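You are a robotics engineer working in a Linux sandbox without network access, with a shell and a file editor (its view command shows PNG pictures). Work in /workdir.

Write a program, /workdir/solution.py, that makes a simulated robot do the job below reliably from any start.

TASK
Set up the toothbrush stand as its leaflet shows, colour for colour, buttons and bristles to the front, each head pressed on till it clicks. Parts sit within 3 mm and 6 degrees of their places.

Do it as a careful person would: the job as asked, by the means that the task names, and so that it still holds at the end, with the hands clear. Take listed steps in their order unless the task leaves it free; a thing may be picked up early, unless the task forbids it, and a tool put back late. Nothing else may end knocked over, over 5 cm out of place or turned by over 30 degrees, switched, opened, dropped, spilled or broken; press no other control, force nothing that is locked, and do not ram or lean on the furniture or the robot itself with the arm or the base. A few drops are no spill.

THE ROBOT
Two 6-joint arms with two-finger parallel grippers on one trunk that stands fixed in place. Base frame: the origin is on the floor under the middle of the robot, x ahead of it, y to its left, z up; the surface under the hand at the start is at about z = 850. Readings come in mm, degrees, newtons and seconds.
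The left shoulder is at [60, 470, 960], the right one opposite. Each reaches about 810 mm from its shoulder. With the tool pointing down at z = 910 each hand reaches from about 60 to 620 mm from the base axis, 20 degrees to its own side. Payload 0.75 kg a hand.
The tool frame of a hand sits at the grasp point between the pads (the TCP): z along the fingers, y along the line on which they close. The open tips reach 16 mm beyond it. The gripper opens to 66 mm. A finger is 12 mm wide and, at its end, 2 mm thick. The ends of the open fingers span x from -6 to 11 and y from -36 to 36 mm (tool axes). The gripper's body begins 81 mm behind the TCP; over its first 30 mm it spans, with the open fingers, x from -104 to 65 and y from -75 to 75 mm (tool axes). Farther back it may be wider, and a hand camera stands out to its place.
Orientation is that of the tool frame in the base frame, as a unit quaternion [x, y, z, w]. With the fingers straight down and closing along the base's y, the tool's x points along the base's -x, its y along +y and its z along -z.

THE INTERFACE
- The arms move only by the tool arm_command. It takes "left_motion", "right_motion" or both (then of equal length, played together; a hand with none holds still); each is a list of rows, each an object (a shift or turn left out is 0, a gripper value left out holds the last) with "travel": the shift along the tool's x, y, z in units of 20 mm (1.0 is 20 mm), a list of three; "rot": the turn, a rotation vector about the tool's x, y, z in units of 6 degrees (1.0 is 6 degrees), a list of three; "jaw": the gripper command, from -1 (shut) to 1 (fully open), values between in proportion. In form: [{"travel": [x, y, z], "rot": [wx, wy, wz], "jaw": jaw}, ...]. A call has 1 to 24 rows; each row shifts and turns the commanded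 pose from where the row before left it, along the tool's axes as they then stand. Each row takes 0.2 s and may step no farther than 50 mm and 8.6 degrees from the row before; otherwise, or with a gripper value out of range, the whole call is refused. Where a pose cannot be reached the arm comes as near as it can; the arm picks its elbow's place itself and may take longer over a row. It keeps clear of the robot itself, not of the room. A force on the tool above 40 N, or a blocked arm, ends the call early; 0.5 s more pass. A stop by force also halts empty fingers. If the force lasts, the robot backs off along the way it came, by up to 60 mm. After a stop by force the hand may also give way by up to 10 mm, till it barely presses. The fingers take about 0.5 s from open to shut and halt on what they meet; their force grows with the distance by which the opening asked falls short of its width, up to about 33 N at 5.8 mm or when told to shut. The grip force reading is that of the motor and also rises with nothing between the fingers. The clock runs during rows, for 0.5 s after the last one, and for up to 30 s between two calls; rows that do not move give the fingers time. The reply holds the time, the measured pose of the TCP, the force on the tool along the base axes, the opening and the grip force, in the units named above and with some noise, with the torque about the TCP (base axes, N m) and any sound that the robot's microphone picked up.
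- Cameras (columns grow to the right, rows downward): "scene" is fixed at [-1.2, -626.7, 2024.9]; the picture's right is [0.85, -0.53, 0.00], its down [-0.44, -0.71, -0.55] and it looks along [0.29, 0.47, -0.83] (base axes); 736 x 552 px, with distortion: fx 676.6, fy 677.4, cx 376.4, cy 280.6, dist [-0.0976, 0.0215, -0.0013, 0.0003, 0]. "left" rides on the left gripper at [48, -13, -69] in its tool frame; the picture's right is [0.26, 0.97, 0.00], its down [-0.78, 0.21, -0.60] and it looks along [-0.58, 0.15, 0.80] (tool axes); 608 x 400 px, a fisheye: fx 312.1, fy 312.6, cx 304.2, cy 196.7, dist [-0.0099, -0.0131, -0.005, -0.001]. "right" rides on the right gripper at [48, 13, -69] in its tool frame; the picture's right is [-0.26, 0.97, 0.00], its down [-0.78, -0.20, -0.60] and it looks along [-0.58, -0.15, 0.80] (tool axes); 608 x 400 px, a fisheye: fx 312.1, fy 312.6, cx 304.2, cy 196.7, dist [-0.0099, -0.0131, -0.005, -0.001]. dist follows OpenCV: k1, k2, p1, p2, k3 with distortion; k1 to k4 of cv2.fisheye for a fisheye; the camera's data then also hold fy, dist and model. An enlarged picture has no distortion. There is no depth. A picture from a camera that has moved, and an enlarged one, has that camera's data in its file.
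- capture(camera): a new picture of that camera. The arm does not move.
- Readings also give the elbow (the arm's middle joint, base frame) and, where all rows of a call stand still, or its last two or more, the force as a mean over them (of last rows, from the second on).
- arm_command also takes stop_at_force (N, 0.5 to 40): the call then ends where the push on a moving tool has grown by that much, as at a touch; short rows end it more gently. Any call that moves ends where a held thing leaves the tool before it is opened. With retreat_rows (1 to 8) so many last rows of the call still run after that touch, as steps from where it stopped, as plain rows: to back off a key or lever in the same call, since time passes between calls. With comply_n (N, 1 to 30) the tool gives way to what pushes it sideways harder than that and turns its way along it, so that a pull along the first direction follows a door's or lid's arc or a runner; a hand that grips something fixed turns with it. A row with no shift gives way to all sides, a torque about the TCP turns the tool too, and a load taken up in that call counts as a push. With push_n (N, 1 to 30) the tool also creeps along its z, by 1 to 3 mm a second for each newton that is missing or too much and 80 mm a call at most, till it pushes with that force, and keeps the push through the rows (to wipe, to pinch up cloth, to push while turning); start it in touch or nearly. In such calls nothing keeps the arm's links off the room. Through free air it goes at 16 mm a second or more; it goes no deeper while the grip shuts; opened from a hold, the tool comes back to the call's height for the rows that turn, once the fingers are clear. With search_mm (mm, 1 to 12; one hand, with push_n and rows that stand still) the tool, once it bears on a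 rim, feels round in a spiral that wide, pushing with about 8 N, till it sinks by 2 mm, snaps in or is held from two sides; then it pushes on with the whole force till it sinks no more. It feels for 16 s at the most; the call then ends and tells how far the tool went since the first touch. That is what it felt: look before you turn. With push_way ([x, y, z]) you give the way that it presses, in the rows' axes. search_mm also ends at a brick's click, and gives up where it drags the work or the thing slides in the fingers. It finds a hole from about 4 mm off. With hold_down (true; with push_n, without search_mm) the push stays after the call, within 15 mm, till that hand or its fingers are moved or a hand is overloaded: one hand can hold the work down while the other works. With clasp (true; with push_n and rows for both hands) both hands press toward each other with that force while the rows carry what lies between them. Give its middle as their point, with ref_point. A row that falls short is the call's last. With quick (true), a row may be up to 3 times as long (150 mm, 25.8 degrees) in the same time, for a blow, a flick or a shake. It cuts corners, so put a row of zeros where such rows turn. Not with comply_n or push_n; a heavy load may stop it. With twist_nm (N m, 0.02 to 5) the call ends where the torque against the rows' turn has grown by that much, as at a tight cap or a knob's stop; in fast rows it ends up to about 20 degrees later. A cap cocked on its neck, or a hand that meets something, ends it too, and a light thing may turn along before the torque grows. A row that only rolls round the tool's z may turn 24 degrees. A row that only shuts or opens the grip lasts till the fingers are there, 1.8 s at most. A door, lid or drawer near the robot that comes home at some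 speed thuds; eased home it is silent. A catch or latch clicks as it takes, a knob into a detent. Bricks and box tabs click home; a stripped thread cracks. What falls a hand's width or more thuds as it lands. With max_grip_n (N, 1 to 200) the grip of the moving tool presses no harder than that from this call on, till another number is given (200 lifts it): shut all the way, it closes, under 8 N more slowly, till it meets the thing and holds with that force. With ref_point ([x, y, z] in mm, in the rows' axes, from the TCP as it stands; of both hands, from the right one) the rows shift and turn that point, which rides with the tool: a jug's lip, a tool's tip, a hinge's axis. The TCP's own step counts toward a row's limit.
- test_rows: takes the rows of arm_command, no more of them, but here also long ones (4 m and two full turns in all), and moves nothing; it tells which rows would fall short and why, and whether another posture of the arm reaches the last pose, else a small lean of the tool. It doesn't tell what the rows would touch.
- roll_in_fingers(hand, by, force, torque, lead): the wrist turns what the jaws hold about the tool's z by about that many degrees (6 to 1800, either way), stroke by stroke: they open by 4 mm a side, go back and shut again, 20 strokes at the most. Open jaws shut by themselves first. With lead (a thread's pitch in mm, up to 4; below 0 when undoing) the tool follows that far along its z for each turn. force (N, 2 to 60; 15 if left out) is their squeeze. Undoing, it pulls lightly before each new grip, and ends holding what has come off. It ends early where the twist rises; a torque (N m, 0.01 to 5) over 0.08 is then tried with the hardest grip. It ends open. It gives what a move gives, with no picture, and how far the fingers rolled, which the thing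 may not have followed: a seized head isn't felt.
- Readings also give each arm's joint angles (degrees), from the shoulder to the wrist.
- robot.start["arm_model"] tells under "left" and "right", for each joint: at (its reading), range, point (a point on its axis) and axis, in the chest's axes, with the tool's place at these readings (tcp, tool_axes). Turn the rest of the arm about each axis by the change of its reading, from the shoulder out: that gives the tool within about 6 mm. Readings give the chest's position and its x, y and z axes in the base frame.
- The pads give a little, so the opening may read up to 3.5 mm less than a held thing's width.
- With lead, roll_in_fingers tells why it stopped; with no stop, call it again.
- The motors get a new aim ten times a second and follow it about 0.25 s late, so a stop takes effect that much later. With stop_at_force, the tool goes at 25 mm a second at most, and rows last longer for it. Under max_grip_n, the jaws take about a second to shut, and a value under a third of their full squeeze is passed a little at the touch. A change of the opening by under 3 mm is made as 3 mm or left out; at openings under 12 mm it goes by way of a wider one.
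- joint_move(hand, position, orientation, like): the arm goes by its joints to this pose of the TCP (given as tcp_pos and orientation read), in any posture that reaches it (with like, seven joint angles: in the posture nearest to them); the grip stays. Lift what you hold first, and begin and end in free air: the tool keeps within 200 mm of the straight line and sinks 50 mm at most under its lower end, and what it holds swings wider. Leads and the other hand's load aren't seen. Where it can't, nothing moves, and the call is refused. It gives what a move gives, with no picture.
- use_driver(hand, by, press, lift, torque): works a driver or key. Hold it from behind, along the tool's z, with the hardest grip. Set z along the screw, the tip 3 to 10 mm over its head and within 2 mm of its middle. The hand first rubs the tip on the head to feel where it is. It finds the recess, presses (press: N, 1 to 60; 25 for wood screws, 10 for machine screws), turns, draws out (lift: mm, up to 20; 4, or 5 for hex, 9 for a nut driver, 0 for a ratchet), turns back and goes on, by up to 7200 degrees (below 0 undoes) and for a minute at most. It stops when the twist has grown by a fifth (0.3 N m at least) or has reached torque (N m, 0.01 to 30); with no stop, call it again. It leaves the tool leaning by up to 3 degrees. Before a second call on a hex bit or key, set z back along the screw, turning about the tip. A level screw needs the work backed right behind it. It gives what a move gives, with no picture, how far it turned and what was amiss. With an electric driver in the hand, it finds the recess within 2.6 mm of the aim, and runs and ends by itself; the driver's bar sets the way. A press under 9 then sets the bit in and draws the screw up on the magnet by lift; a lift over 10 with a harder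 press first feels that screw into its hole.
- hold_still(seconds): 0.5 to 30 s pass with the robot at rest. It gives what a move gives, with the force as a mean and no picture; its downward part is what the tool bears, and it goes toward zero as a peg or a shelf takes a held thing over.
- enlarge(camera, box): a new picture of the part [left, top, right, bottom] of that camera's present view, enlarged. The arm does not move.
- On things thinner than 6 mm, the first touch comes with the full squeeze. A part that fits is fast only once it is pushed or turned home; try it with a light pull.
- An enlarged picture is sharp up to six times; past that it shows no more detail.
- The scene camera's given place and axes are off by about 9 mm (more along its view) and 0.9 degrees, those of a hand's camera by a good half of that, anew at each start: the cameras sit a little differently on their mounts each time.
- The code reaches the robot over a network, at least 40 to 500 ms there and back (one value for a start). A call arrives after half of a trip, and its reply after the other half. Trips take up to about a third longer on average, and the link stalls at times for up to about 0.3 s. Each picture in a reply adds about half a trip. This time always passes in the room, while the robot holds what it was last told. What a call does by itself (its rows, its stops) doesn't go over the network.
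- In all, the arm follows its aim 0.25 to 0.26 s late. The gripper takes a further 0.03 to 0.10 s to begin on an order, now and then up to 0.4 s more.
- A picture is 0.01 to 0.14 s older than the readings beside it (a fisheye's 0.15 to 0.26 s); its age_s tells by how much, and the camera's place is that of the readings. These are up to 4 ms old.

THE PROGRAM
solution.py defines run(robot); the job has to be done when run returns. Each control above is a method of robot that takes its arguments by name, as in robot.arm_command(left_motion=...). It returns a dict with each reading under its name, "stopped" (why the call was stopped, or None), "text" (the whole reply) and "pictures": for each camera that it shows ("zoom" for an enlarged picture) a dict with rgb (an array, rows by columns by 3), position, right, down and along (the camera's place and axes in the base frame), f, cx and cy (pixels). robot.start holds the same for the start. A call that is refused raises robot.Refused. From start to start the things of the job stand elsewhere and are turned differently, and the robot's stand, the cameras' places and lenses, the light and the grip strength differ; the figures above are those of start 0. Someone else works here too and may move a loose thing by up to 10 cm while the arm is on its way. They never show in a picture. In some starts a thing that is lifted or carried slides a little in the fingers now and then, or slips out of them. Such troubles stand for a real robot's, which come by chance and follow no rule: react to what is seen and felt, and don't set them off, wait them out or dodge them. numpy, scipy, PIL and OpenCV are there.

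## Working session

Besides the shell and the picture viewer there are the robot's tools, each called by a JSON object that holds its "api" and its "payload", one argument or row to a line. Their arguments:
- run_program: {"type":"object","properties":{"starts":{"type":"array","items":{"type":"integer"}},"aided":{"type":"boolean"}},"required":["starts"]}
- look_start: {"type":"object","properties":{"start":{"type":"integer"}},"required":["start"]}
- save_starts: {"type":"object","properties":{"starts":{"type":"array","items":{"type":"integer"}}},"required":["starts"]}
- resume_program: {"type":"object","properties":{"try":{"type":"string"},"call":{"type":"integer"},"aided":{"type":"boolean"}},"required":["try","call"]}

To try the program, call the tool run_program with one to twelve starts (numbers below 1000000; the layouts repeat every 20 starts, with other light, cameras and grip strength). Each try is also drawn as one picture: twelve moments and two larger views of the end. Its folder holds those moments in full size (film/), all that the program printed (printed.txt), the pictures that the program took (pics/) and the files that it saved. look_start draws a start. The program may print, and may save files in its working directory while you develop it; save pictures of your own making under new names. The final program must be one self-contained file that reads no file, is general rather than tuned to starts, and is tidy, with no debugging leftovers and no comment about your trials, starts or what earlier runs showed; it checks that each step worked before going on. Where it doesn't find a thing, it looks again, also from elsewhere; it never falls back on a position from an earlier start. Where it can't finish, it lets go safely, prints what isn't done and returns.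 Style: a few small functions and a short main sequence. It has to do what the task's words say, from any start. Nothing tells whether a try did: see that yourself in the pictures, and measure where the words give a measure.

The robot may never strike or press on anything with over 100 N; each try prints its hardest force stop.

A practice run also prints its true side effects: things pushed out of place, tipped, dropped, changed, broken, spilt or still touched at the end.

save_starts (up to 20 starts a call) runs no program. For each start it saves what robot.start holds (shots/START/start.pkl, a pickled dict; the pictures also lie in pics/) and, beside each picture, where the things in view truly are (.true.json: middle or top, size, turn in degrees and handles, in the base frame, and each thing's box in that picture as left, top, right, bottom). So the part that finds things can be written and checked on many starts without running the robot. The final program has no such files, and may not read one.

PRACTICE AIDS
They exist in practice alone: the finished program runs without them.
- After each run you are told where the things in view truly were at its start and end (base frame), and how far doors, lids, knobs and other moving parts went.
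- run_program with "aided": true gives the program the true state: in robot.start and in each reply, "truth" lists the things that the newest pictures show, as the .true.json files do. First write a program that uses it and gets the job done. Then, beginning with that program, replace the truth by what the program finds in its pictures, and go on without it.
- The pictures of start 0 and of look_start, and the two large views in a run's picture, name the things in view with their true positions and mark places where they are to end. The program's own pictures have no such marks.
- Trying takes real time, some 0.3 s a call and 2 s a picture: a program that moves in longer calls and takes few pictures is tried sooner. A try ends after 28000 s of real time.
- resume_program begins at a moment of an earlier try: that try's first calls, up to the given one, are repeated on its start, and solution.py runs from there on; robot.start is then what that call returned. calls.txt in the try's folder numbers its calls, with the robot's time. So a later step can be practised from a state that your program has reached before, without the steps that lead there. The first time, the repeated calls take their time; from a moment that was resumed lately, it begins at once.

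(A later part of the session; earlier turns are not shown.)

```bash
cd /workdir; cat src/f_world.py
```

```text
from e_arm import *  # DEV

# ---------------------------------------------------------------- what is known, and how well

SLACK = doubt(1.0, 0.25)
SLIP = doubt((5, 1.5, 5), (3, 10, 3))  # how a part may have slid in the fingers, in the tool's axes
ROOM = np.array([[225, -640], [690, 560]])


class Belief:
    """The joint covariance of all frames: a Kalman filter that calibrates the arms while it places the parts."""

    def __init__(self, size):
        self.frames, self.cov = [], np.zeros((6 * size, 6 * size))

    def absorb(self, fit, J):
        """Take in a fit of a pose that depends on the unknowns as J tells."""
        link = self.cov @ J.T
        gain = link @ np.linalg.inv(np.eye(6) + fit.information @ (J @ link + fit.error))
        self.cov -= gain @ fit.information @ link.T
        self.cov = (self.cov + self.cov.T) / 2
        for frame in self.frames:
            frame.correct(gain[frame.slot] @ fit.pull)


class Frame:
    """A pose relative to a parent frame, or to the room. Its error is a twist in the parent's axes."""

    def __init__(self, belief, parent=None, local=np.eye(4), spread=np.zeros(6)):
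        self.belief, self.slot = belief, slice(6 * len(belief.frames), 6 * len(belief.frames) + 6)
        belief.frames.append(self)
        self.reset(parent, local, spread)

    def reset(self, parent, local, spread):
        self.parent, self.local = parent, local
        self.forget(0, spread)

    def forget(self, keep, spread, about=np.eye(4)):
        """Keep a share of what is known of the frame and add new doubt, given about a place in its own axes."""
        self.belief.cov[self.slot] *= keep
        self.belief.cov[:, self.slot] *= keep
        L = adjoint(self.local @ about) * spread
        self.belief.cov[self.slot, self.slot] += L @ L.T

    def correct(self, d):
        self.local = nudged(self.local, adjoint(inv(self.local)) @ d)

    @property
    def pose(self):
        return self.parent.pose @ self.local if self.parent else self.local

    def twists(self):
        return adjoint(self.parent.pose) if self.parent else np.eye(6)

    def sway(self):
        """How the frame moves in the room with each of the belief's unknowns."""
        J = self.parent.sway() if self.parent else np.zeros((6, len(self.belief.cov)))
        J[:, self.slot] = self.twists()
        return J

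    def against(self, other):
        """How the frame moves, in its own axes, as seen from another."""
        return adjoint(inv(self.pose)) @ (self.sway() - (other.sway() if other else 0))

    def spread(self, other):
        J = self.against(other)
        return np.sqrt(np.diag(J @ self.belief.cov @ J.T).clip(0))

    def pin_turn(self, local):
        """Take in that the frame is turned about its z just as it would be at local."""
        J, miss = self.against(self.parent)[5], offset(self.local, local)[5]
        link = self.belief.cov @ J
        gain = link / (J @ link + (0.2 * DEG) ** 2)
        self.belief.cov -= np.outer(gain, link)
        for frame in self.belief.frames:
            frame.correct(gain[frame.slot] * miss)

    def attach(self, parent):
        """Go with another parent from now on."""
        local = inv(parent.pose) @ self.pose if parent else self.pose
        J, cov = adjoint(local) @ self.against(parent), self.belief.cov
        cov[self.slot] = J @ cov
        cov[:, self.slot] = cov @ J.T
        self.parent, self.local = parent, local


class Chain(Frame):
    """An arm's links, whose joints stand off their readings by unknown angles."""

    def __init__(self, belief, motors):
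        super().__init__(belief, spread=np.array([1.2, 0.4, 0.4, 3.0, 1.8, 3.5]) * DEG)
        self.motors, self.errors = motors, np.zeros(6)

    def correct(self, d):
        self.errors = self.errors + d

    @property
    def pose(self):
        return self.motors.place(self.motors.q + self.errors)

    def twists(self):
        _, points, axes = linkage(self.motors.shoulder, self.motors.q + self.errors)
        return np.c_[np.cross(points, axes), axes].T


class Thing(Frame):
    def __init__(self, belief, name, kind):
        super().__init__(belief)
        self.name, self.kind, self.shape = name, kind, kind.shape
        self.known = self.turn_known = self.placed = self.astray = False
        self.failed_grips = []

    def loosen(self, mm, degrees):
        """Add doubt along and about the room's axes."""
        self.forget(1, doubt(mm, degrees), pose(self.pose[:3, :3].T, self.shape.middle))

    def slip(self, share):
        self.forget(1, share * SLIP, inv(self.local))

    @property
    def middle(self):
        return apply(self.pose, self.shape.middle)


class Arm(Motors):
    """An arm as it truly stands."""

    def __init__(self, robot, hand, belief):
        super().__init__(robot, hand)
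        self.lens = Picture(robot.start["pictures"][hand])
        self.mount = inv(self.read) @ self.lens.place
        self.chain = Chain(belief, self)
        self.tool = Frame(belief, self.chain, spread=SLACK)
        self.camera = Frame(belief, self.tool, self.mount, doubt((3.5, 3.5, 6), 0.45))
        self.held, self.clicked, self.balked = None, False, False

    def update(self, reply):
        """Take in new readings; the error that the model doesn't explain changes as the arm travels."""
        before = self.read
        self.note(reply)
        keep = np.exp(-norm(offset(before, self.read) * (1, 1, 1, 200, 200, 200)) / 500)
        self.tool.local = nudged(np.eye(4), keep * offset(np.eye(4), self.tool.local))
        self.tool.forget(keep, np.sqrt(1 - keep ** 2) * SLACK)

    def parts(self):
        return [(PALM, self.tool.pose), (jaws_shape(round(self.width, 1)), self.tool.pose)]

    def joints(self, T):
        """The readings at which the tool truly is at T."""
        return angles(self.shoulder, T @ inv(self.tool.local)) - self.chain.errors

    def truly(self, q):
        return self.place(q + self.chain.errors) @ self.tool.local

    def reach(self, T):
        """The readings for T if the arm gets there, else None."""
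        q = self.joints(T)
        return q if (q > LOWEST).all() and (q < HIGHEST).all() else None

    def line(self, T, step=6.0):
        """A straight path from here to T."""
        here = self.tool.pose
        d = offset(here, T)
        n = int(max(norm(d[:3]) / step, norm(d[3:]) * 300 / step)) + 1
        return [self.joints(nudged(here, d * (k + 1) / n)) for k in range(n)]

    def sweep(self, corners):
        """A path from here through joint angles, eased at its corners."""
        path, last = [], self.q
        for q in corners:
            span = max(norm(self.place(q)[:3, 3] - self.place(last)[:3, 3]) / 26, np.abs(q - last).max() / (4 * DEG))
            n = int(span) + 2
            path += [last + (q - last) * (1 - np.cos(np.pi * (k + 1) / n)) / 2 for k in range(n)]
            last = q
        return path

    def send(self, rows, **options):
        """Play rows, long ones after a test; false if the robot stopped them or balked at a pose."""
        for first in range(0, len(rows), 24):
            motion = {self.hand + "_motion": rows[first:first + 24]}
            self.balked = len(rows) > 8 and "fall short" in self.robot.test_rows(**motion)["text"]
            if not self.balked:
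                reply = self.robot.arm_command(**motion, **options)
                self.update(reply)
                self.clicked = self.clicked or "snap" in reply["text"] or "click" in reply["text"]
                self.balked = "out of reach" in reply["text"]
            if self.balked or reply["stopped"]:
                note("BALKED" if self.balked else "STOPPED")  # DEV
                self.rest()
                return False
        return True

    def rest(self):
        """Tell the arm outright to stay where it is, so that its aim is known again."""
        self.aim, self.bias = self.q - self.sag(self.q), np.zeros(6)
        T = self.place(self.aim)
        with contextlib.suppress(self.robot.Refused):
            self.update(self.robot.joint_move(hand=self.hand, position=T[:3, 3].tolist(), like=list(self.posture),
                                              orientation=Rotation.from_matrix(T[:3, :3]).as_quat().tolist()))
            note("rest", self.read[:3, 3] - self.place(self.aim + self.sag(self.aim))[:3, 3])  # DEV

    def follow(self, path, extra=0.0, free=True):
        done = self.send(self.rows(self.aims(path, extra)) + [{}])
        note("follow", self, path[-1], free)  # DEV
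        if done and free:
            self.learn(path[-1])
        return done

    def miss(self, T):
        """How far the fingertips, or the foot of what they hold, are from where they would be at T."""
        points = [(0, 0, 10)] + ([self.held.local[:3, 3]] if self.held else [])
        return norm(apply(T, points) - apply(self.tool.pose, points)).max()

    def settle(self, T, within=0.8, tries=5):
        """Go to T and creep up on it; returns the miss that is left."""
        free = self.follow(self.line(T))
        for _ in range(tries):
            if free and self.miss(T) > within:
                free = self.follow([self.joints(T)])
        return self.miss(T)

    def slide(self, d, **options):
        """Shift the aim without turning it, which the robot follows far more finely than a turn."""
        A, n = self.place(self.aim), int(norm(d) / 2) + 1
        wrist = A[:3, 3] + d - HAND * A[:3, 2] - self.shoulder
        d = d - wrist * max(1 - STRETCH / norm(wrist), 0)
        self.aim = angles(self.shoulder, shift(*d) @ A)
        return self.send([{"travel": (A[:3, :3].T @ d / n / 20).tolist()}] * n + [{}], **options)

    def slope(self, T):
        """The way up from T, per mm of height, along which shoulder and elbow each keep their direction."""
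        q = self.joints(T)
        d = np.subtract(*[linkage(self.shoulder, a)[1][3] for a in (q - np.array([0, 0.45, 0.9, 0, 0, 0]) * DEG, q)])
        return d / d[2]

    def jaws(self, width, **options):
        return self.send([{"jaw": float(np.clip(width / 33 - 1, -1, 1))}, {}], **options)


class View:
    """A picture from a hand's camera, and the fitting of things to it."""

    def __init__(self, world, arm, data):
        self.arm, self.other, self.things, self.fixtures = arm, world.other(arm), world.things, world.fixtures
        self.picture = Picture(data)
        self.lens = inv(arm.read @ arm.mount) @ self.picture.place
        self.jaws = jaws_shape(round(arm.width, 1))

    @property
    def pose(self):
        return self.arm.camera.pose @ self.lens

    def screens(self, thing):
        """What may stand between the camera and a thing."""
        camera = inv(self.pose)
        screens = [(self.jaws, camera @ self.arm.tool.pose, 0.8 + norm(self.arm.camera.spread(self.arm.tool)[:3]))]
        if norm(self.other.tool.pose[:3, 3] - thing.middle) < 250:
            screens += [(shape, camera @ T, 1.2) for shape, T in self.other.parts()]
        screens += [(shape, camera @ T, 0) for shape, T in self.fixtures if norm(T[:3, 3] - thing.pose[:3, 3]) < 30]
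        at = apply(camera, thing.middle)
        for other in self.things:
            there = apply(camera, other.middle)
            apart = np.arccos(np.clip(at @ there / norm(at) / norm(there), -1, 1))
            if other is not thing and other.known and apart < 1.5 * (thing.shape.radius / norm(at) + other.shape.radius / norm(there)):
                screens.append((other.shape, camera @ other.pose, -0.3))
        return screens

    def fit(self, thing, screens=None, shape=None):
        J, T = thing.against(self.arm.camera), inv(self.pose) @ thing.pose
        if thing.shape is TUBE and (thing in (self.arm.held, self.other.held) or inv(T)[2, 3] < 170):
            shape = TUBE_SIDE
        screens = self.screens(thing) if screens is None else screens
        return Fit(shape or thing.shape, T, J @ thing.belief.cov @ J.T, self.picture, screens), J

    def track(self, thing):
        """True if the thing is about where it was thought to be, False if it isn't, None if the view can't tell."""
        at = apply(inv(self.pose), thing.middle)
        margin = -self.picture.focal[0] * thing.shape.radius / norm(at)
        if norm(at) > 520 or not self.picture.holds(self.picture.project(at), margin) and norm(at) > 200:
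            return None
        fit, J = self.fit(thing)
        note("track", self, thing, fit)  # DEV
        if fit.length < 40:
            return None
        if thing is self.arm.held and fit.length > 100 and (fit.edges < 0.75 or fit.surprise > 6):
            fit = self.slid(thing, fit)
        if fit.edges > 0.54 and fit.surprise < 6:
            thing.belief.absorb(fit, J)
            return True
        return False if fit.edges < 0.4 or fit.length > 150 else None

    def slid(self, thing, fit):
        """The fit of a held thing, unless one in which it has slid in the fingers is clearly better."""
        cov = thing.belief.cov.copy()
        thing.slip(1)
        wide, _ = self.fit(thing)
        note("slid", thing.name, *np.round([fit.edges, wide.edges, wide.length / fit.length], 2), offset(fit.T, wide.T) / doubt(1, 1))  # DEV
        if wide.edges > max(fit.edges + 0.12 * (fit.surprise < 6), 0.62) and wide.length > 0.7 * fit.length:
            return wide
        thing.belief.cov = cov
        return fit

    def find_held(self, thing):
        """Find a thing that has slid far down between the fingers."""
        def merit(local):
            thing.local = local
            fit, _ = self.fit(thing)
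            note("hangs", offset(start, local)[2], fit.edges, fit.colour)  # DEV
            return fit.edges + fit.colour

        thing.slip(1)
        start = thing.local  # DEV
        thing.local = max([thing.local @ shift(z=-drop) for drop in range(0, 60, 8)], key=merit)
        self.track(thing)

    def find(self, thing):
        """Search the whole view for a thing."""
        kind, shape = thing.kind, thing.shape
        step = np.clip(np.ptp(shape.solids[0].points, axis=0)[:2].min() / 7, 3, 7)
        spots = np.mgrid[ROOM[0, 0]:ROOM[1, 0]:step, ROOM[0, 1]:ROOM[1, 1]:step, :1].reshape(3, -1).T
        spots = spots[norm(spots[:, :2] - self.pose[:2, 3]) < 330]
        bodies = [(t.shape.solids[0], inv(t.pose)) for t in self.things if t.known and t is not thing]

        def vacant(points):
            return np.min([np.full(len(points), 9.0)] + [body.distance(apply(T, points)) for body, T in bodies], 0) > 4

        def try_at(T):
            thing.reset(None, T, np.zeros(6))
            thing.loosen((step, step, 0.3 if shape is BASE else 2.5), 4 if lies(T) else (0.2, 0.2, 10 * bool(kind.period)))
            return self.fit(thing)

        spots, best = spots[vacant(spots + (0, 0, kind.level + 4))], None
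        scan, marks = (edge_sightings, shape.points) if shape is BASE else (sightings, [shape.middle] + [(0, 0, 0)] * thing.astray)
        for T in likeliest(scan(shape, kind.rests(thing.astray), spots, self.picture, self.pose), marks, 4 + 4 * thing.astray):
            fit, _ = try_at(T)
            note("find", self, thing, fit)  # DEV
            share, edges, colour = (0.42, 0.82, 0.7 * kind.colour) if lies(T) else (0.55, kind.edges, kind.colour)
            likely = fit.share > share and fit.edges > edges and fit.colour > colour
            if likely and vacant(apply(self.pose @ fit.T, [8 * UP]))[0] and (not best or fit.edges + fit.colour > best[0]):
                best = fit.edges + fit.colour, T
        if best:
            fit, J = try_at(best[1])
            thing.loosen((300, 300, 0), (0, 0, 90 * bool(kind.period or lies(best[1]))))
            thing.belief.absorb(fit, J)
            thing.known, thing.turn_known = True, kind.period < 6 and shape not in (TUBE, COVER) or shape is BASE
        return bool(best)

    def find_turn(self, thing):
        """Try a thing at every turn about its axis that it may have, and take the one that stands out."""
        period, T, screens = thing.kind.period, inv(self.pose) @ thing.pose, self.screens(thing)
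        turns = np.arange(-36, 37, 4) * DEG if thing.turn_known else np.arange(0, period - DEG, 4 * DEG)
        scores = np.array([turn_score(thing.shape, T @ pose(rz(turn)), self.picture, screens) for turn in turns])
        best = turns[scores.argmax()]
        rivals = np.abs(wrap(turns - best, period)) > (14 if thing.shape is HEAD else 35) * DEG
        note("turn", thing.name, *np.round([best / DEG, scores.max(), scores[rivals].max()]))  # DEV
        if scores.max() - scores[rivals].max() > 5 and (abs(best) > 6 * DEG or not thing.turn_known):
            thing.local = thing.local @ pose(rz(best))
            thing.loosen(0.2, (0, 0, 4))
            thing.turn_known = bool(self.track(thing)) or thing.turn_known

    def see_tufts(self, thing):
        """Take a head's turn from the tips of its tufts; false if they don't show well."""
        eye = apply(inv(thing.pose), self.pose[:3, 3])
        if thing.shape is not HEAD or -eye[1] < 0.57 * norm(eye[:2]) or self.picture.focal[0] < 3.5 * norm(eye - TUFTS.middle):
            return False
        fit, J = self.fit(thing, [], TUFTS)
        note("tufts", self.arm.hand, *np.round([fit.edges, fit.share, heading(eye) / DEG + 90, offset(inv(self.pose) @ thing.pose, fit.T)[5] / DEG], 2))  # DEV
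        if fit.edges > 0.8:
            thing.belief.absorb(fit, J)
        return fit.edges > 0.8
```

```bash
cd /workdir; ls runs/055_start213/pics | grep png | sort -n | tail -110 | tr '\n' ' '; python - <<'E'
import cv2, numpy as np
ims=[cv2.imread(f'runs/055_start213/film/{n}') for n in ('08_973s.png','09_1200s.png','10_1403s.png','11_1710s.png')]
print(ims[0].shape)
cv2.imwrite('tmp/f213.png', np.vstack([np.hstack(ims[:2]),np.hstack(ims[2:])]))
E
```

```text
939_zoom.png 940_zoom.png 946_zoom.png 947_zoom.png 948_zoom.png 949_zoom.png 962_right.png 963_zoom.png 964_zoom.png 971_left.png 972_right.png 973_zoom.png 974_zoom.png 975_zoom.png 976_zoom.png 980_left.png 981_right.png 982_zoom.png 983_zoom.png 984_zoom.png 985_zoom.png 988_left.png 989_right.png 990_zoom.png 991_zoom.png 992_zoom.png 993_zoom.png 1001_right.png 1006_right.png 1007_zoom.png 1010_right.png 1013_right.png 1014_zoom.png 1017_right.png 1020_right.png 1021_zoom.png 1025_right.png 1027_right.png 1032_right.png 1044_right.png 1045_left.png 1051_zoom.png 1052_zoom.png 1063_zoom.png 1064_zoom.png 1071_right.png 1072_zoom.png 1073_zoom.png 1082_right.png 1085_right.png 1091_right.png 1093_right.png 1099_right.png 1108_right.png 1109_left.png 1114_zoom.png 1115_zoom.png 1130_zoom.png 1131_zoom.png 1139_right.png 1140_zoom.png 1141_zoom.png 1150_right.png 1157_right.png 1159_right.png 1163_right.png 1174_right.png 1175_left.png 1183_zoom.png 1184_zoom.png 1200_zoom.png 1201_zoom.png 1204_right.png 1205_left.png 1209_zoom.png 1210_zoom.png 1221_zoom.png 1222_zoom.png 1226_right.png 1227_left.png 1234_zoom.png 1235_zoom.png 1252_zoom.png 1253_zoom.png 1258_right.png 1259_left.png 1263_zoom.png 1264_zoom.png 1274_zoom.png 1275_zoom.png 1280_right.png 1281_zoom.png 1282_zoom.png 1288_right.png 1294_right.png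 1299_right.png 1304_right.png 1305_zoom.png 1308_right.png 1309_zoom.png 1316_right.png 1319_right.png 1320_zoom.png 1323_right.png 1324_zoom.png 1332_right.png 1335_right.png 1336_zoom.png 1339_right.png 1340_zoom.png (400, 640, 3)
```

View /workdir/tmp/f213.png

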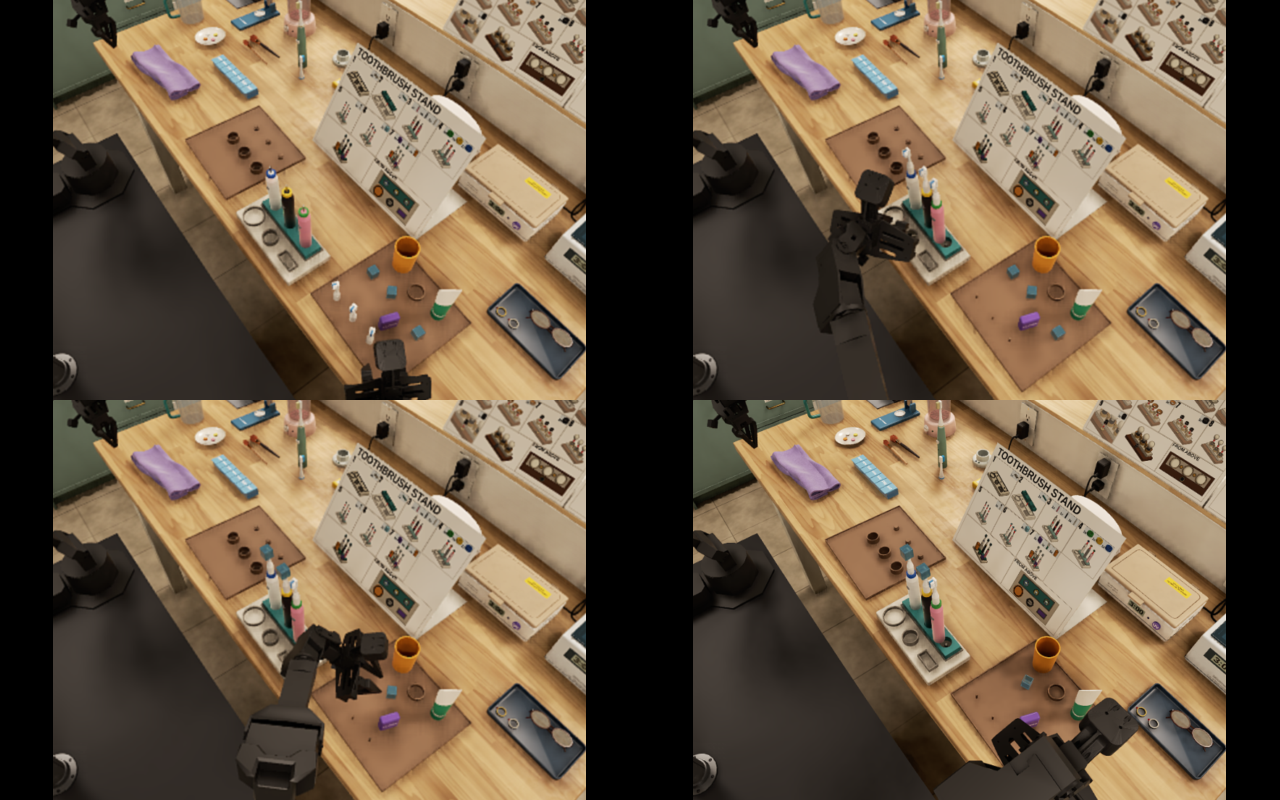

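```bash
cd /workdir; python - <<'E'
import cv2, numpy as np
names='915_right 919_right 921_right 925_right 931_right 932_left 933_zoom 934_zoom 939_zoom 940_zoom 946_zoom 947_zoom 948_zoom 949_zoom 962_right 963_zoom 964_zoom 971_left 972_right 973_zoom'.split()
t=[]
for n in names:
    im=cv2.imread(f'runs/055_start213/pics/{n}.png')
    h,w=im.shape[:2]; s=min(380/w,300/h)
    im=cv2.resize(im,(int(w*s),int(h*s)),interpolation=cv2.INTER_AREA)
    c=np.zeros((300,380,3),np.uint8); c[:im.shape[0],:im.shape[1]]=im
    cv2.putText(c,n,(4,18),0,0.6,(0,0,255),2); t.append(c)
cv2.imwrite('tmp/m213.png', np.vstack([np.hstack(t[i:i+5]) for i in range(0,20,5)]))
E
sed -n 840,940p runs/055_start213/calls.txt | tr '\n' ';'; cat runs/055_start213/pics/931_right.json | head -40
```

```text
840 1089.7 s enlarge;841 1089.8 s enlarge;842 1091.3 s arm_command;843 1092.5 s arm_command;844 1093.6 s arm_command;845 1095.0 s arm_command;846 1096.4 s arm_command;847 1098.2 s arm_command;848 1099.2 s arm_command;849 1100.4 s arm_command;850 1100.5 s test_rows;851 1103.0 s arm_command;852 1103.1 s capture;853 1103.5 s enlarge;854 1103.7 s enlarge;855 1104.0 s test_rows;856 1108.6 s arm_command;857 1108.8 s test_rows;858 1112.8 s arm_command;859 1112.8 s capture;860 1114.2 s arm_command;861 1114.4 s test_rows;862 1119.2 s arm_command;863 1119.3 s capture;864 1121.0 s arm_command;865 1121.2 s capture;866 1123.0 s arm_command;867 1124.2 s arm_command;868 1126.1 s arm_command;869 1126.2 s capture;870 1126.7 s test_rows;871 1131.8 s arm_command;872 1132.0 s test_rows;873 1137.2 s arm_command;874 1137.2 s capture;875 1137.5 s capture;876 1137.8 s enlarge;877 1138.0 s enlarge;878 1139.7 s arm_command;879 1141.1 s arm_command;880 1142.5 s arm_command;881 1143.9 s arm_command;882 1144.0 s enlarge;883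 1144.3 s enlarge;884 1145.7 s arm_command;885 1147.0 s arm_command;886 1148.2 s arm_command;887 1149.4 s arm_command;888 1150.5 s arm_command;889 1150.6 s enlarge;890 1151.0 s enlarge;891 1151.3 s enlarge;892 1151.5 s enlarge;893 1152.9 s arm_command;894 1154.0 s arm_command;895 1155.2 s arm_command;896 1156.4 s arm_command;897 1157.8 s arm_command;898 1159.2 s arm_command;899 1160.6 s arm_command;900 1162.4 s arm_command;901 1163.4 s arm_command;902 1164.6 s arm_command;903 1164.6 s test_rows;904 1167.2 s arm_command;905 1167.5 s capture;906 1167.9 s enlarge;907 1168.2 s enlarge;908 1168.8 s test_rows;909 1174.2 s arm_command;910 1174.3 s test_rows;911 1176.2 s arm_command;912 1176.4 s test_rows;913 1180.2 s arm_command;914 1180.2 s capture;915 1180.6 s capture;916 1181.0 s enlarge;917 1181.5 s enlarge;918 1182.0 s enlarge;919 1182.3 s enlarge;920 1182.6 s test_rows;921 1185.6 s arm_command;922 1187.2 s arm_command;923 1187.3 s capture;924 1187.6 s capture;925 1188.0 s enlarge;926 1188.4 s enlarge;927 1188.9 s enlarge;928 1189.1 s enlarge;929 1190.9 s arm_command;930 1192.5 s arm_command;931 1192.6 s capture;932 1192.9 s capture;933 1193.3 s enlarge;934 1193.7 s enlarge;935 1194.2 s enlarge;936 1194.5 s enlarge;937 1194.8 s test_rows;938 1200.2 s arm_command;939 1200.2 s test_rows;940 1201.0 s arm_command;{"position": [314.1, -37.8, 1105.0], "right": [0.5418, 0.8131, 0.2129], "down": [0.0341, -0.2743, 0.9611], "along": [0.8398, -0.5135, -0.1763], "f": 312.1, "cx": 304.2, "cy": 196.7, "fy": 312.6, "dist": [-0.0099, -0.0131, -0.005, -0.001], "model": "fisheye", "age_s": 0.188}
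```

View /workdir/tmp/m213.png

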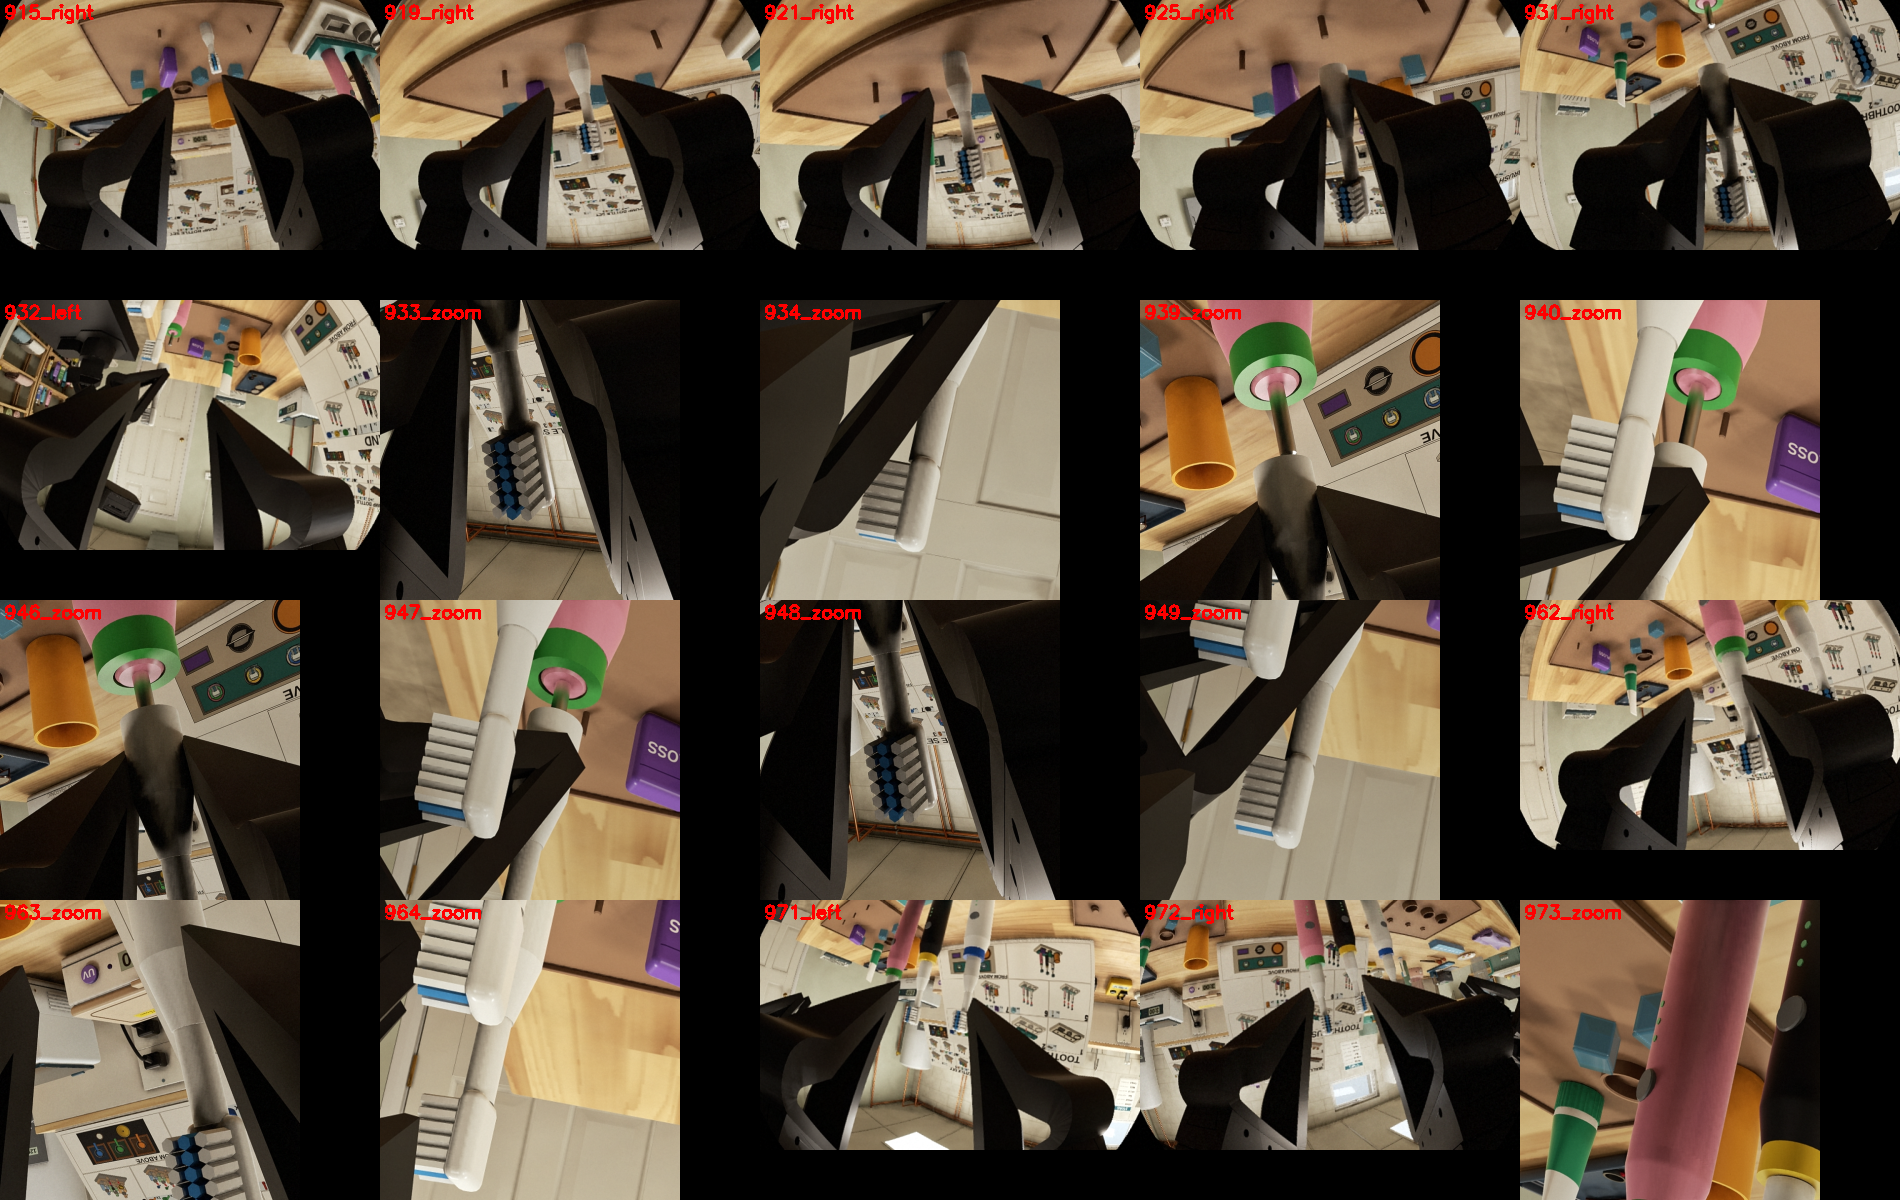

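```bash
cd /workdir; cmp solution.py tmp/solution_055.py && echo same; cat > solution.py <<'E'
import numpy as np
def show(r, tag):
    print(tag, r.get("right_tcp_pos"), r.get("right_orientation"), r.get("right_force"), r.get("right_gripper_width"), r.get("right_joint angles"))
    for t in r.get("truth", []):
        s = str(t)
        if "pink" in s or "head" in s or "green" in s: print("   ", s[:260])
def run(robot):
    show(robot.start, "start")
    for cam in ("right", "left", "scene"):
        show(robot.capture(camera=cam), cam)
    for k in range(5):
        r = robot.arm_command(right_motion=[{"travel": [0, 0, -0.25]}] * 2 + [{}])
        show(robot.capture(camera="right"), f"back {k}")
        robot.capture(camera="left")
E
cat src/e_arm.py | sed -n 1,110p; grep -n "MARGIN" src/*.py | head -3
```

```text
same
from d_see import *  # DEV

# ---------------------------------------------------------------- the arms

UPPER, CROOK, FOREARM, HAND = np.hypot(300, 59.55), np.arctan2(59.55, 300), 300.0, 199.8
LOWEST, HIGHEST = np.array([[-170, -95, 30, -165, 10, -170], [170, 64, 165, 165, 120, 170]]) * DEG
STRETCH = 602.0  # the farthest that the wrist gets from the shoulder
FRICTION = np.array([0.3, 0.62, 0.38, 0.1, 0.05, 0.35]) * DEG  # how far each joint trails its aim
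STIFFNESS = np.array([130, 270, 230, 45, 70, 10]) * 1000.0  # N mm per radian
WEIGHTS = np.array([12.5, 9.2, 6.0])  # N, as borne at the elbow, the wrist and the middle of the hand


def aimed(p, azimuth, tilt):
    """The tool at p with level jaws, leaning from straight down towards the azimuth."""
    return pose(rz(azimuth) @ ry(np.pi - tilt), p)


def linkage(shoulder, q):
    """The tool's pose, and a point on each joint's axis with that axis."""
    waist = rz(q[0])
    elbow = shoulder + waist @ ry(q[1] + CROOK)[:, 2] * UPPER
    fore = waist @ ry(q[1] + q[2])
    wrist, rolled = elbow + fore[:, 2] * FOREARM, fore @ rz(q[3])
    R = rolled @ ry(q[4]) @ rz(q[5])
    axes = np.array([UP, waist[:, 1], waist[:, 1], fore[:, 2], rolled[:, 1], R[:, 2]])
    return pose(R, wrist + R[:, 2] * HAND), np.array([shoulder, shoulder, elbow, wrist, wrist, wrist]), axes


def angles(shoulder, T, flip=1):
    """The joint angles for a pose of the tool; beyond reach the elbow comes out straight."""
    wrist = T[:3, 3] - HAND * T[:3, 2] - shoulder
    d, slope = norm(wrist), np.arctan2(norm(wrist[:2]), wrist[2])
    a, b = (np.arccos(np.clip((u * u + d * d - v * v) / (2 * u * d), -1, 1)) for u, v in ((UPPER, FOREARM), (FOREARM, UPPER)))
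    M = (rz(heading(wrist)) @ ry(slope + b)).T @ T[:3, :3]
    return np.array([heading(wrist), slope - a - CROOK, a + b + CROOK, np.arctan2(flip * M[1, 2], flip * M[0, 2]),
                     flip * lean(M), np.arctan2(flip * M[2, 1], -flip * M[2, 0])])


class Motors:
    """One arm as its motors know it: what they read, and what they must be told to get somewhere."""

    def __init__(self, robot, hand):
        self.robot, self.hand, self.side = robot, hand, 1 if hand == "left" else -1
        self.shoulder = np.array([60.0, 470.0 * self.side, 960.0])
        self.bias, self.way = np.zeros(6), np.zeros(6)
        self.note(robot.start)
        self.aim = self.q - self.sag(self.q)

    def note(self, reply):
        reading = {key[len(self.hand) + 1:]: value for key, value in reply.items() if key.startswith(self.hand + "_")}
        self.read = pose(Rotation.from_quat(reading["orientation"]).as_matrix(), reading["tcp_pos"])
        self.posture = reading["joint angles"]
        self.q = angles(self.shoulder, self.read, np.copysign(1, self.posture[5]))
        self.width, self.force = reading["gripper_width"], np.array(reading["force"])

    def place(self, q):
        return linkage(self.shoulder, q)[0]

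    def sag(self, q):
        T, points, axes = linkage(self.shoulder, q)
        arms = np.array([points[2] - points[1], points[3] - points[2], 100 * T[:3, 2]]) * WEIGHTS[:, None]
        moments = np.cross(np.cumsum(arms[::-1], 0)[::-1], -UP)
        return (moments[[0, 0, 1, 2, 2, 2]] * axes).sum(1) / STIFFNESS

    def give(self, q, force, point):
        """How far the aim has to lie beyond q for the tool to push with a force at a point."""
        _, points, axes = linkage(self.shoulder, q)
        return np.cross(axes, point - points) @ force / STIFFNESS

    def aims(self, path, extra=0.0):
        """Aims that make the joints pass along a path against their sag and friction."""
        aims, last = [], self.q
        for q in path:
            self.way = np.clip((q - last) / (0.08 * DEG), -1, 1)
            aims.append(q - self.sag(q) + self.bias + self.way * FRICTION)
            last = q
        return np.add(aims, extra)

    def rows(self, aims):
        """The rows of arm_command that lead through the aims."""
        rows = []
        for aim in aims:
            A, B = self.place(self.aim), self.place(aim)
            step = offset(A, B)
            n = int(max(norm(step[:3]) / 48, norm(step[3:]) / (8.4 * DEG))) + 1
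            for k in range(n):
                travel = rot(step[3:] * k / n).T @ step[:3] / n
                rows.append({"travel": (travel / 20).tolist(), "rot": (step[3:] / n / (6 * DEG)).tolist()})
            self.aim = aim
        return rows

    def learn(self, goal):
        """Take in how far the joints that moved freely came to rest from the goal."""
        self.bias += np.where(np.abs(self.way) > 0.99, 0.4, 0.2) * (goal - self.q).clip(-0.6 * DEG, 0.6 * DEG)

    @property
    def lead(self):
        """How far each joint's aim lies beyond it."""
        return self.aim + self.sag(self.q) - self.bias - self.q

    @property
    def pressing(self):
        """How far the tool stays behind its aim."""
        return norm(self.place(self.q + self.lead)[:3, 3] - self.read[:3, 3])

    def hang_free(self):
        """The arm touches nothing, so no joint trails its aim by more than its friction."""
        self.bias += self.lead - self.lead.clip(-FRICTION, FRICTION)
src/i_base.py:6:MARGIN = 14  # how much wider than a part the jaws open
src/i_base.py:21:        return q is not None and strain(q) < 0.7 and world.room(arm, [q], span + MARGIN, others)[0] > 4
src/i_base.py:36:    arm.jaws(span + MARGIN)
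```

{"api": "resume_program", "payload": {
  "try": "055_start213",
  "call": 902,
  "aided": true
}}

```text
start 213: the program ran to its end; ended at 1172 s after 18 calls; force stops 0; side effects: none; picture: runs/056_start213/film.png
truly, at the start (base frame, mm): toothbrush stand base middle [429.0, -37.0, 869.0], turned -27.0 degrees; brush holder bar middle [364.0, 283.0, 864.0], turned -92.0 degrees; white toothbrush handle middle [437.0, 270.0, 937.0], turned -67.0 degrees; blue ring middle [510.0, 199.0, 865.0], turned -92.0 degrees; bristle cover middle [477.0, -227.0, 867.0], turned -97.0 degrees; black toothbrush handle middle [434.0, 202.0, 937.0], turned -122.0 degrees; yellow ring middle [516.0, 335.0, 865.0], turned -92.0 degrees; bristle cover middle [477.0, -290.0, 867.0], turned 134.0 degrees; pink toothbrush handle middle [440.0, 338.0, 937.0], turned -82.0 degrees; green ring middle [513.0, 267.0, 865.0], turned -92.0 degrees; bristle cover middle [458.0, -395.0, 867.0], turned -98.0 degrees; rinse cup middle [550.0, -250.0, 895.0], turned 174.0 degrees; mint toothpaste tube middle [527.0, -388.0, 917.0], turned -38.0 degrees; purple floss box middle [422.0, -340.0, 879.0], turned -21.0 degrees; sonic brush head middle [373.0, -222.0, 893.0], turned -113.0 degrees; sonic brush head middle [370.0, -283.0, 893.0], turned -78.0 degrees
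truly, at the end (base frame, mm): toothbrush stand base middle [367.0, -15.0, 869.0], turned -91.0 degrees; brush holder bar middle [395.0, -16.0, 881.0], turned -91.0 degrees; white toothbrush handle middle [397.0, 49.0, 954.0], turned -92.0 degrees; blue ring middle [397.0, 49.0, 1012.0], turned -118.0 degrees; bristle cover middle [479.0, -228.0, 867.0], turned -91.0 degrees; black toothbrush handle middle [396.0, -15.0, 954.0], turned -89.0 degrees; yellow ring middle [396.0, -15.0, 1012.0], turned -4.0 degrees; bristle cover middle [477.0, -291.0, 867.0], turned 134.0 degrees; pink toothbrush handle middle [396.0, -230.0, 871.0], turned -149.0 degrees; green ring middle [421.0, -283.0, 868.0], turned -155.0 degrees; bristle cover middle [458.0, -395.0, 867.0], turned -98.0 degrees; rinse cup middle [550.0, -250.0, 895.0], turned 174.0 degrees; mint toothpaste tube middle [527.0, -388.0, 917.0], turned -38.0 degrees; purple floss box middle [419.0, -341.0, 879.0], turned -25.0 degrees; sonic brush head middle [394.0, -15.0, 1055.0], turned -91.0 degrees; sonic brush head middle [441.0, -321.0, 867.0], turned -148.0 degrees
 toothbrush handle', 'centre': [390.0, -76.0, 966.0], 'size': [28.0, 28.0, 165.0], 'yaw': -90.0, 'tilt': 5, 'foot_top_z': [883.0, 1050.0]}
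    {'name': 'green ring', 'centre': [386.0, -72.0, 1024.0], 'size': [22.0, 21.0, 9.0], 'yaw': -26.0, 'tilt': 5, 'foot_top_z': [1019.0, 1029.0]}
    {'name': 'sonic brush head', 'centre': [394.0, -15.0, 1055.0], 'size': [15.0, 19.0, 76.0], 'yaw': -91.0, 'tilt': 0, 'foot_top_z': [1017.0, 1093.0]}
    {'name': 'sonic brush head', 'centre': [382.0, -70.0, 1066.0], 'size': [15.0, 19.0, 76.0], 'yaw': -93.0, 'tilt': 5, 'foot_top_z': [1028.0, 1105.0]}
back 2 None None None None None
    {'name': 'pink toothbrush handle', 'centre': [387.0, -70.0, 973.0], 'size': [28.0, 28.0, 165.0], 'yaw': -88.0, 'tilt': 2, 'foot_top_z': [890.0, 1056.0]}
    {'name': 'green ring', 'centre': [386.0, -70.0, 1031.0], 'size': [22.0, 21.0, 9.0], 'yaw': -25.0, 'tilt': 2, 'foot_top_z': [1026.0, 1035.0]}
    {'name': 'sonic brush head', 'centre': [394.0, -15.0, 1055.0], 'size': [15.0, 19.0, 76.0], 'yaw': -91.0, 'tilt': 0, 'foot_top_z': [1017.0, 1093.0]}
    {'name': 'sonic brush head', 'centre': [382.0, -71.0, 1073.0], 'size': [15.0, 19.0, 76.0], 'yaw': -91.0, 'tilt': 2, 'foot_top_z': [1035.0, 1112.0]}
back 3 None None None None None
    {'name': 'pink toothbrush handle', 'centre': [428.0, -210.0, 886.0], 'size': [28.0, 28.0, 165.0], 'yaw': 23.0, 'tilt': 90, 'foot_top_z': [868.0, 904.0]}
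    {'name': 'green ring', 'centre': [450.0, -264.0, 885.0], 'size': [22.0, 21.0, 9.0], 'yaw': 22.0, 'tilt': 90, 'foot_top_z': [870.0, 900.0]}
    {'name': 'sonic brush head', 'centre': [394.0, -15.0, 1055.0], 'size': [15.0, 19.0, 76.0], 'yaw': -91.0, 'tilt': 0, 'foot_top_z': [1017.0, 1093.0]}
    {'name': 'sonic brush head', 'centre': [466.0, -303.0, 884.0], 'size': [15.0, 19.0, 76.0], 'yaw': 21.0, 'tilt': 90, 'foot_top_z': [873.0, 896.0]}
back 4 None None None None None
    {'name': 'pink toothbrush handle', 'centre': [396.0, -230.0, 871.0], 'size': [28.0, 28.0, 165.0], 'yaw': -149.0, 'tilt': 92, 'foot_top_z': [849.0, 893.0]}
    {'name': 'green ring', 'centre': [421.0, -283.0, 868.0], 'size': [22.0, 21.0, 9.0], 'yaw': -155.0, 'tilt': 92, 'foot_top_z': [856.0, 879.0]}
    {'name': 'sonic brush head', 'centre': [394.0, -15.0, 1055.0], 'size': [15.0, 19.0, 76.0], 'yaw': -91.0, 'tilt': 0, 'foot_top_z': [1017.0, 1093.0]}
    {'name': 'sonic brush head', 'centre': [441.0, -321.0, 867.0], 'size': [15.0, 19.0, 76.0], 'yaw': -148.0, 'tilt': 93, 'foot_top_z': [854.0, 879.0]}
```

```bash
cd /workdir; cp tmp/solution_055.py solution.py; cut -c1-330 runs/056_start213/printed.txt | head -60; ls runs/056_start213/pics | grep png | tr '\n' ' '
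```

```text
start [387.0, -75.4, 1042.7] [0.207, 0.901, -0.058, 0.377] [0.4, 0.6, -0.2] 28.2 [66.3, 26.7, 0.0, 66.5, -44.9, 86.3, 94.9]
    {'name': 'pink toothbrush handle', 'centre': [395.0, -78.0, 956.0], 'size': [28.0, 28.0, 165.0], 'yaw': -89.0, 'tilt': 2, 'foot_top_z': [873.0, 1039.0]}
    {'name': 'green ring', 'centre': [396.0, -75.0, 1013.0], 'size': [22.0, 21.0, 9.0], 'yaw': -26.0, 'tilt': 2, 'foot_top_z': [1009.0, 1018.0]}
    {'name': 'sonic brush head', 'centre': [394.0, -15.0, 1055.0], 'size': [15.0, 19.0, 76.0], 'yaw': -91.0, 'tilt': 0, 'foot_top_z': [1017.0, 1093.0]}
    {'name': 'sonic brush head', 'centre': [395.0, -74.0, 1056.0], 'size': [15.0, 19.0, 76.0], 'yaw': -92.0, 'tilt': 2, 'foot_top_z': [1018.0, 1095.0]}
right None None None None None
    {'name': 'pink toothbrush handle', 'centre': [395.0, -78.0, 956.0], 'size': [28.0, 28.0, 165.0], 'yaw': -89.0, 'tilt': 2, 'foot_top_z': [873.0, 1039.0]}
    {'name': 'green ring', 'centre': [396.0, -75.0, 1013.0], 'size': [22.0, 21.0, 9.0], 'yaw': -26.0, 'tilt': 2, 'foot_top_z': [1009.0, 1018.0]}
    {'name': 'sonic brush head', 'centre': [394.0, -15.0, 1055.0], 'size': [15.0, 19.0, 76.0], 'yaw': -91.0, 'tilt': 0, 'foot_top_z': [1017.0, 1093.0]}
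    {'name': 'sonic brush head', 'centre': [395.0, -74.0, 1056.0], 'size': [15.0, 19.0, 76.0], 'yaw': -92.0, 'tilt': 2, 'foot_top_z': [1018.0, 1095.0]}
left None None None None None
    {'name': 'pink toothbrush handle', 'centre': [395.0, -78.0, 956.0], 'size': [28.0, 28.0, 165.0], 'yaw': -89.0, 'tilt': 2, 'foot_top_z': [873.0, 1039.0]}
    {'name': 'green ring', 'centre': [396.0, -75.0, 1013.0], 'size': [22.0, 21.0, 9.0], 'yaw': -26.0, 'tilt': 2, 'foot_top_z': [1009.0, 1018.0]}
    {'name': 'sonic brush head', 'centre': [394.0, -15.0, 1055.0], 'size': [15.0, 19.0, 76.0], 'yaw': -91.0, 'tilt': 0, 'foot_top_z': [1017.0, 1093.0]}
    {'name': 'sonic brush head', 'centre': [395.0, -74.0, 1056.0], 'size': [15.0, 19.0, 76.0], 'yaw': -92.0, 'tilt': 2, 'foot_top_z': [1018.0, 1094.0]}
scene None None None None None
    {'name': 'pink toothbrush handle', 'centre': [395.0, -78.0, 956.0], 'size': [28.0, 28.0, 165.0], 'yaw': -89.0, 'tilt': 2, 'foot_top_z': [873.0, 1039.0]}
    {'name': 'green ring', 'centre': [396.0, -75.0, 1013.0], 'size': [22.0, 21.0, 9.0], 'yaw': -26.0, 'tilt': 2, 'foot_top_z': [1009.0, 1018.0]}
    {'name': 'sonic brush head', 'centre': [394.0, -15.0, 1055.0], 'size': [15.0, 19.0, 76.0], 'yaw': -91.0, 'tilt': 0, 'foot_top_z': [1017.0, 1093.0]}
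    {'name': 'sonic brush head', 'centre': [395.0, -74.0, 1056.0], 'size': [15.0, 19.0, 76.0], 'yaw': -92.0, 'tilt': 2, 'foot_top_z': [1018.0, 1094.0]}
back 0 None None None None None
    {'name': 'pink toothbrush handle', 'centre': [393.0, -77.0, 958.0], 'size': [28.0, 28.0, 165.0], 'yaw': -89.0, 'tilt': 2, 'foot_top_z': [874.0, 1041.0]}
    {'name': 'green ring', 'centre': [392.0, -75.0, 1015.0], 'size': [22.0, 21.0, 9.0], 'yaw': -26.0, 'tilt': 2, 'foot_top_z': [1010.0, 1020.0]}
    {'name': 'sonic brush head', 'centre': [394.0, -15.0, 1055.0], 'size': [15.0, 19.0, 76.0], 'yaw': -91.0, 'tilt': 0, 'foot_top_z': [1017.0, 1093.0]}
    {'name': 'sonic brush head', 'centre': [389.0, -74.0, 1058.0], 'size': [15.0, 19.0, 76.0], 'yaw': -92.0, 'tilt': 3, 'foot_top_z': [1020.0, 1097.0]}
back 1 None None None None None
    {'name': 'pink toothbrush handle', 'centre': [390.0, -76.0, 966.0], 'size': [28.0, 28.0, 165.0], 'yaw': -90.0, 'tilt': 5, 'foot_top_z': [883.0, 1050.0]}
    {'name': 'green ring', 'centre': [386.0, -72.0, 1024.0], 'size': [22.0, 21.0, 9.0], 'yaw': -26.0, 'tilt': 5, 'foot_top_z': [1019.0, 1029.0]}
    {'name': 'sonic brush head', 'centre': [394.0, -15.0, 1055.0], 'size': [15.0, 19.0, 76.0], 'yaw': -91.0, 'tilt': 0, 'foot_top_z': [1017.0, 1093.0]}
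    {'name': 'sonic brush head', 'centre': [382.0, -70.0, 1066.0], 'size': [15.0, 19.0, 76.0], 'yaw': -93.0, 'tilt': 5, 'foot_top_z': [1028.0, 1105.0]}
back 2 None None None None None
    {'name': 'pink toothbrush handle', 'centre': [387.0, -70.0, 973.0], 'size': [28.0, 28.0, 165.0], 'yaw': -88.0, 'tilt': 2, 'foot_top_z': [890.0, 1056.0]}
    {'name': 'green ring', 'centre': [386.0, -70.0, 1031.0], 'size': [22.0, 21.0, 9.0], 'yaw': -25.0, 'tilt': 2, 'foot_top_z': [1026.0, 1035.0]}
    {'name': 'sonic brush head', 'centre': [394.0, -15.0, 1055.0], 'size': [15.0, 19.0, 76.0], 'yaw': -91.0, 'tilt': 0, 'foot_top_z': [1017.0, 1093.0]}
    {'name': 'sonic brush head', 'centre': [382.0, -71.0, 1073.0], 'size': [15.0, 19.0, 76.0], 'yaw': -91.0, 'tilt': 2, 'foot_top_z': [1035.0, 1112.0]}
back 3 None None None None None
    {'name': 'pink toothbrush handle', 'centre': [428.0, -210.0, 886.0], 'size': [28.0, 28.0, 165.0], 'yaw': 23.0, 'tilt': 90, 'foot_top_z': [868.0, 904.0]}
    {'name': 'green ring', 'centre': [450.0, -264.0, 885.0], 'size': [22.0, 21.0, 9.0], 'yaw': 22.0, 'tilt': 90, 'foot_top_z': [870.0, 900.0]}
    {'name': 'sonic brush head', 'centre': [394.0, -15.0, 1055.0], 'size': [15.0, 19.0, 76.0], 'yaw': -91.0, 'tilt': 0, 'foot_top_z': [1017.0, 1093.0]}
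    {'name': 'sonic brush head', 'centre': [466.0, -303.0, 884.0], 'size': [15.0, 19.0, 76.0], 'yaw': 21.0, 'tilt': 90, 'foot_top_z': [873.0, 896.0]}
back 4 None None None None None
    {'name': 'pink toothbrush handle', 'centre': [396.0, -230.0, 871.0], 'size': [28.0, 28.0, 165.0], 'yaw': -149.0, 'tilt': 92, 'foot_top_z': [849.0, 893.0]}
    {'name': 'green ring', 'centre': [421.0, -283.0, 868.0], 'size': [22.0, 21.0, 9.0], 'yaw': -155.0, 'tilt': 92, 'foot_top_z': [856.0, 879.0]}
    {'name': 'sonic brush head', 'centre': [394.0, -15.0, 1055.0], 'size': [15.0, 19.0, 76.0], 'yaw': -91.0, 'tilt': 0, 'foot_top_z': [1017.0, 1093.0]}
    {'name': 'sonic brush head', 'centre': [441.0, -321.0, 867.0], 'size': [15.0, 19.0, 76.0], 'yaw': -148.0, 'tilt': 93, 'foot_top_z': [854.0, 879.0]}
961_right.png 962_left.png 963_scene.png 965_right.png 966_left.png 968_right.png 969_left.png 971_right.png 972_left.png 974_right.png 975_left.png 977_right.png 978_left.png 
```

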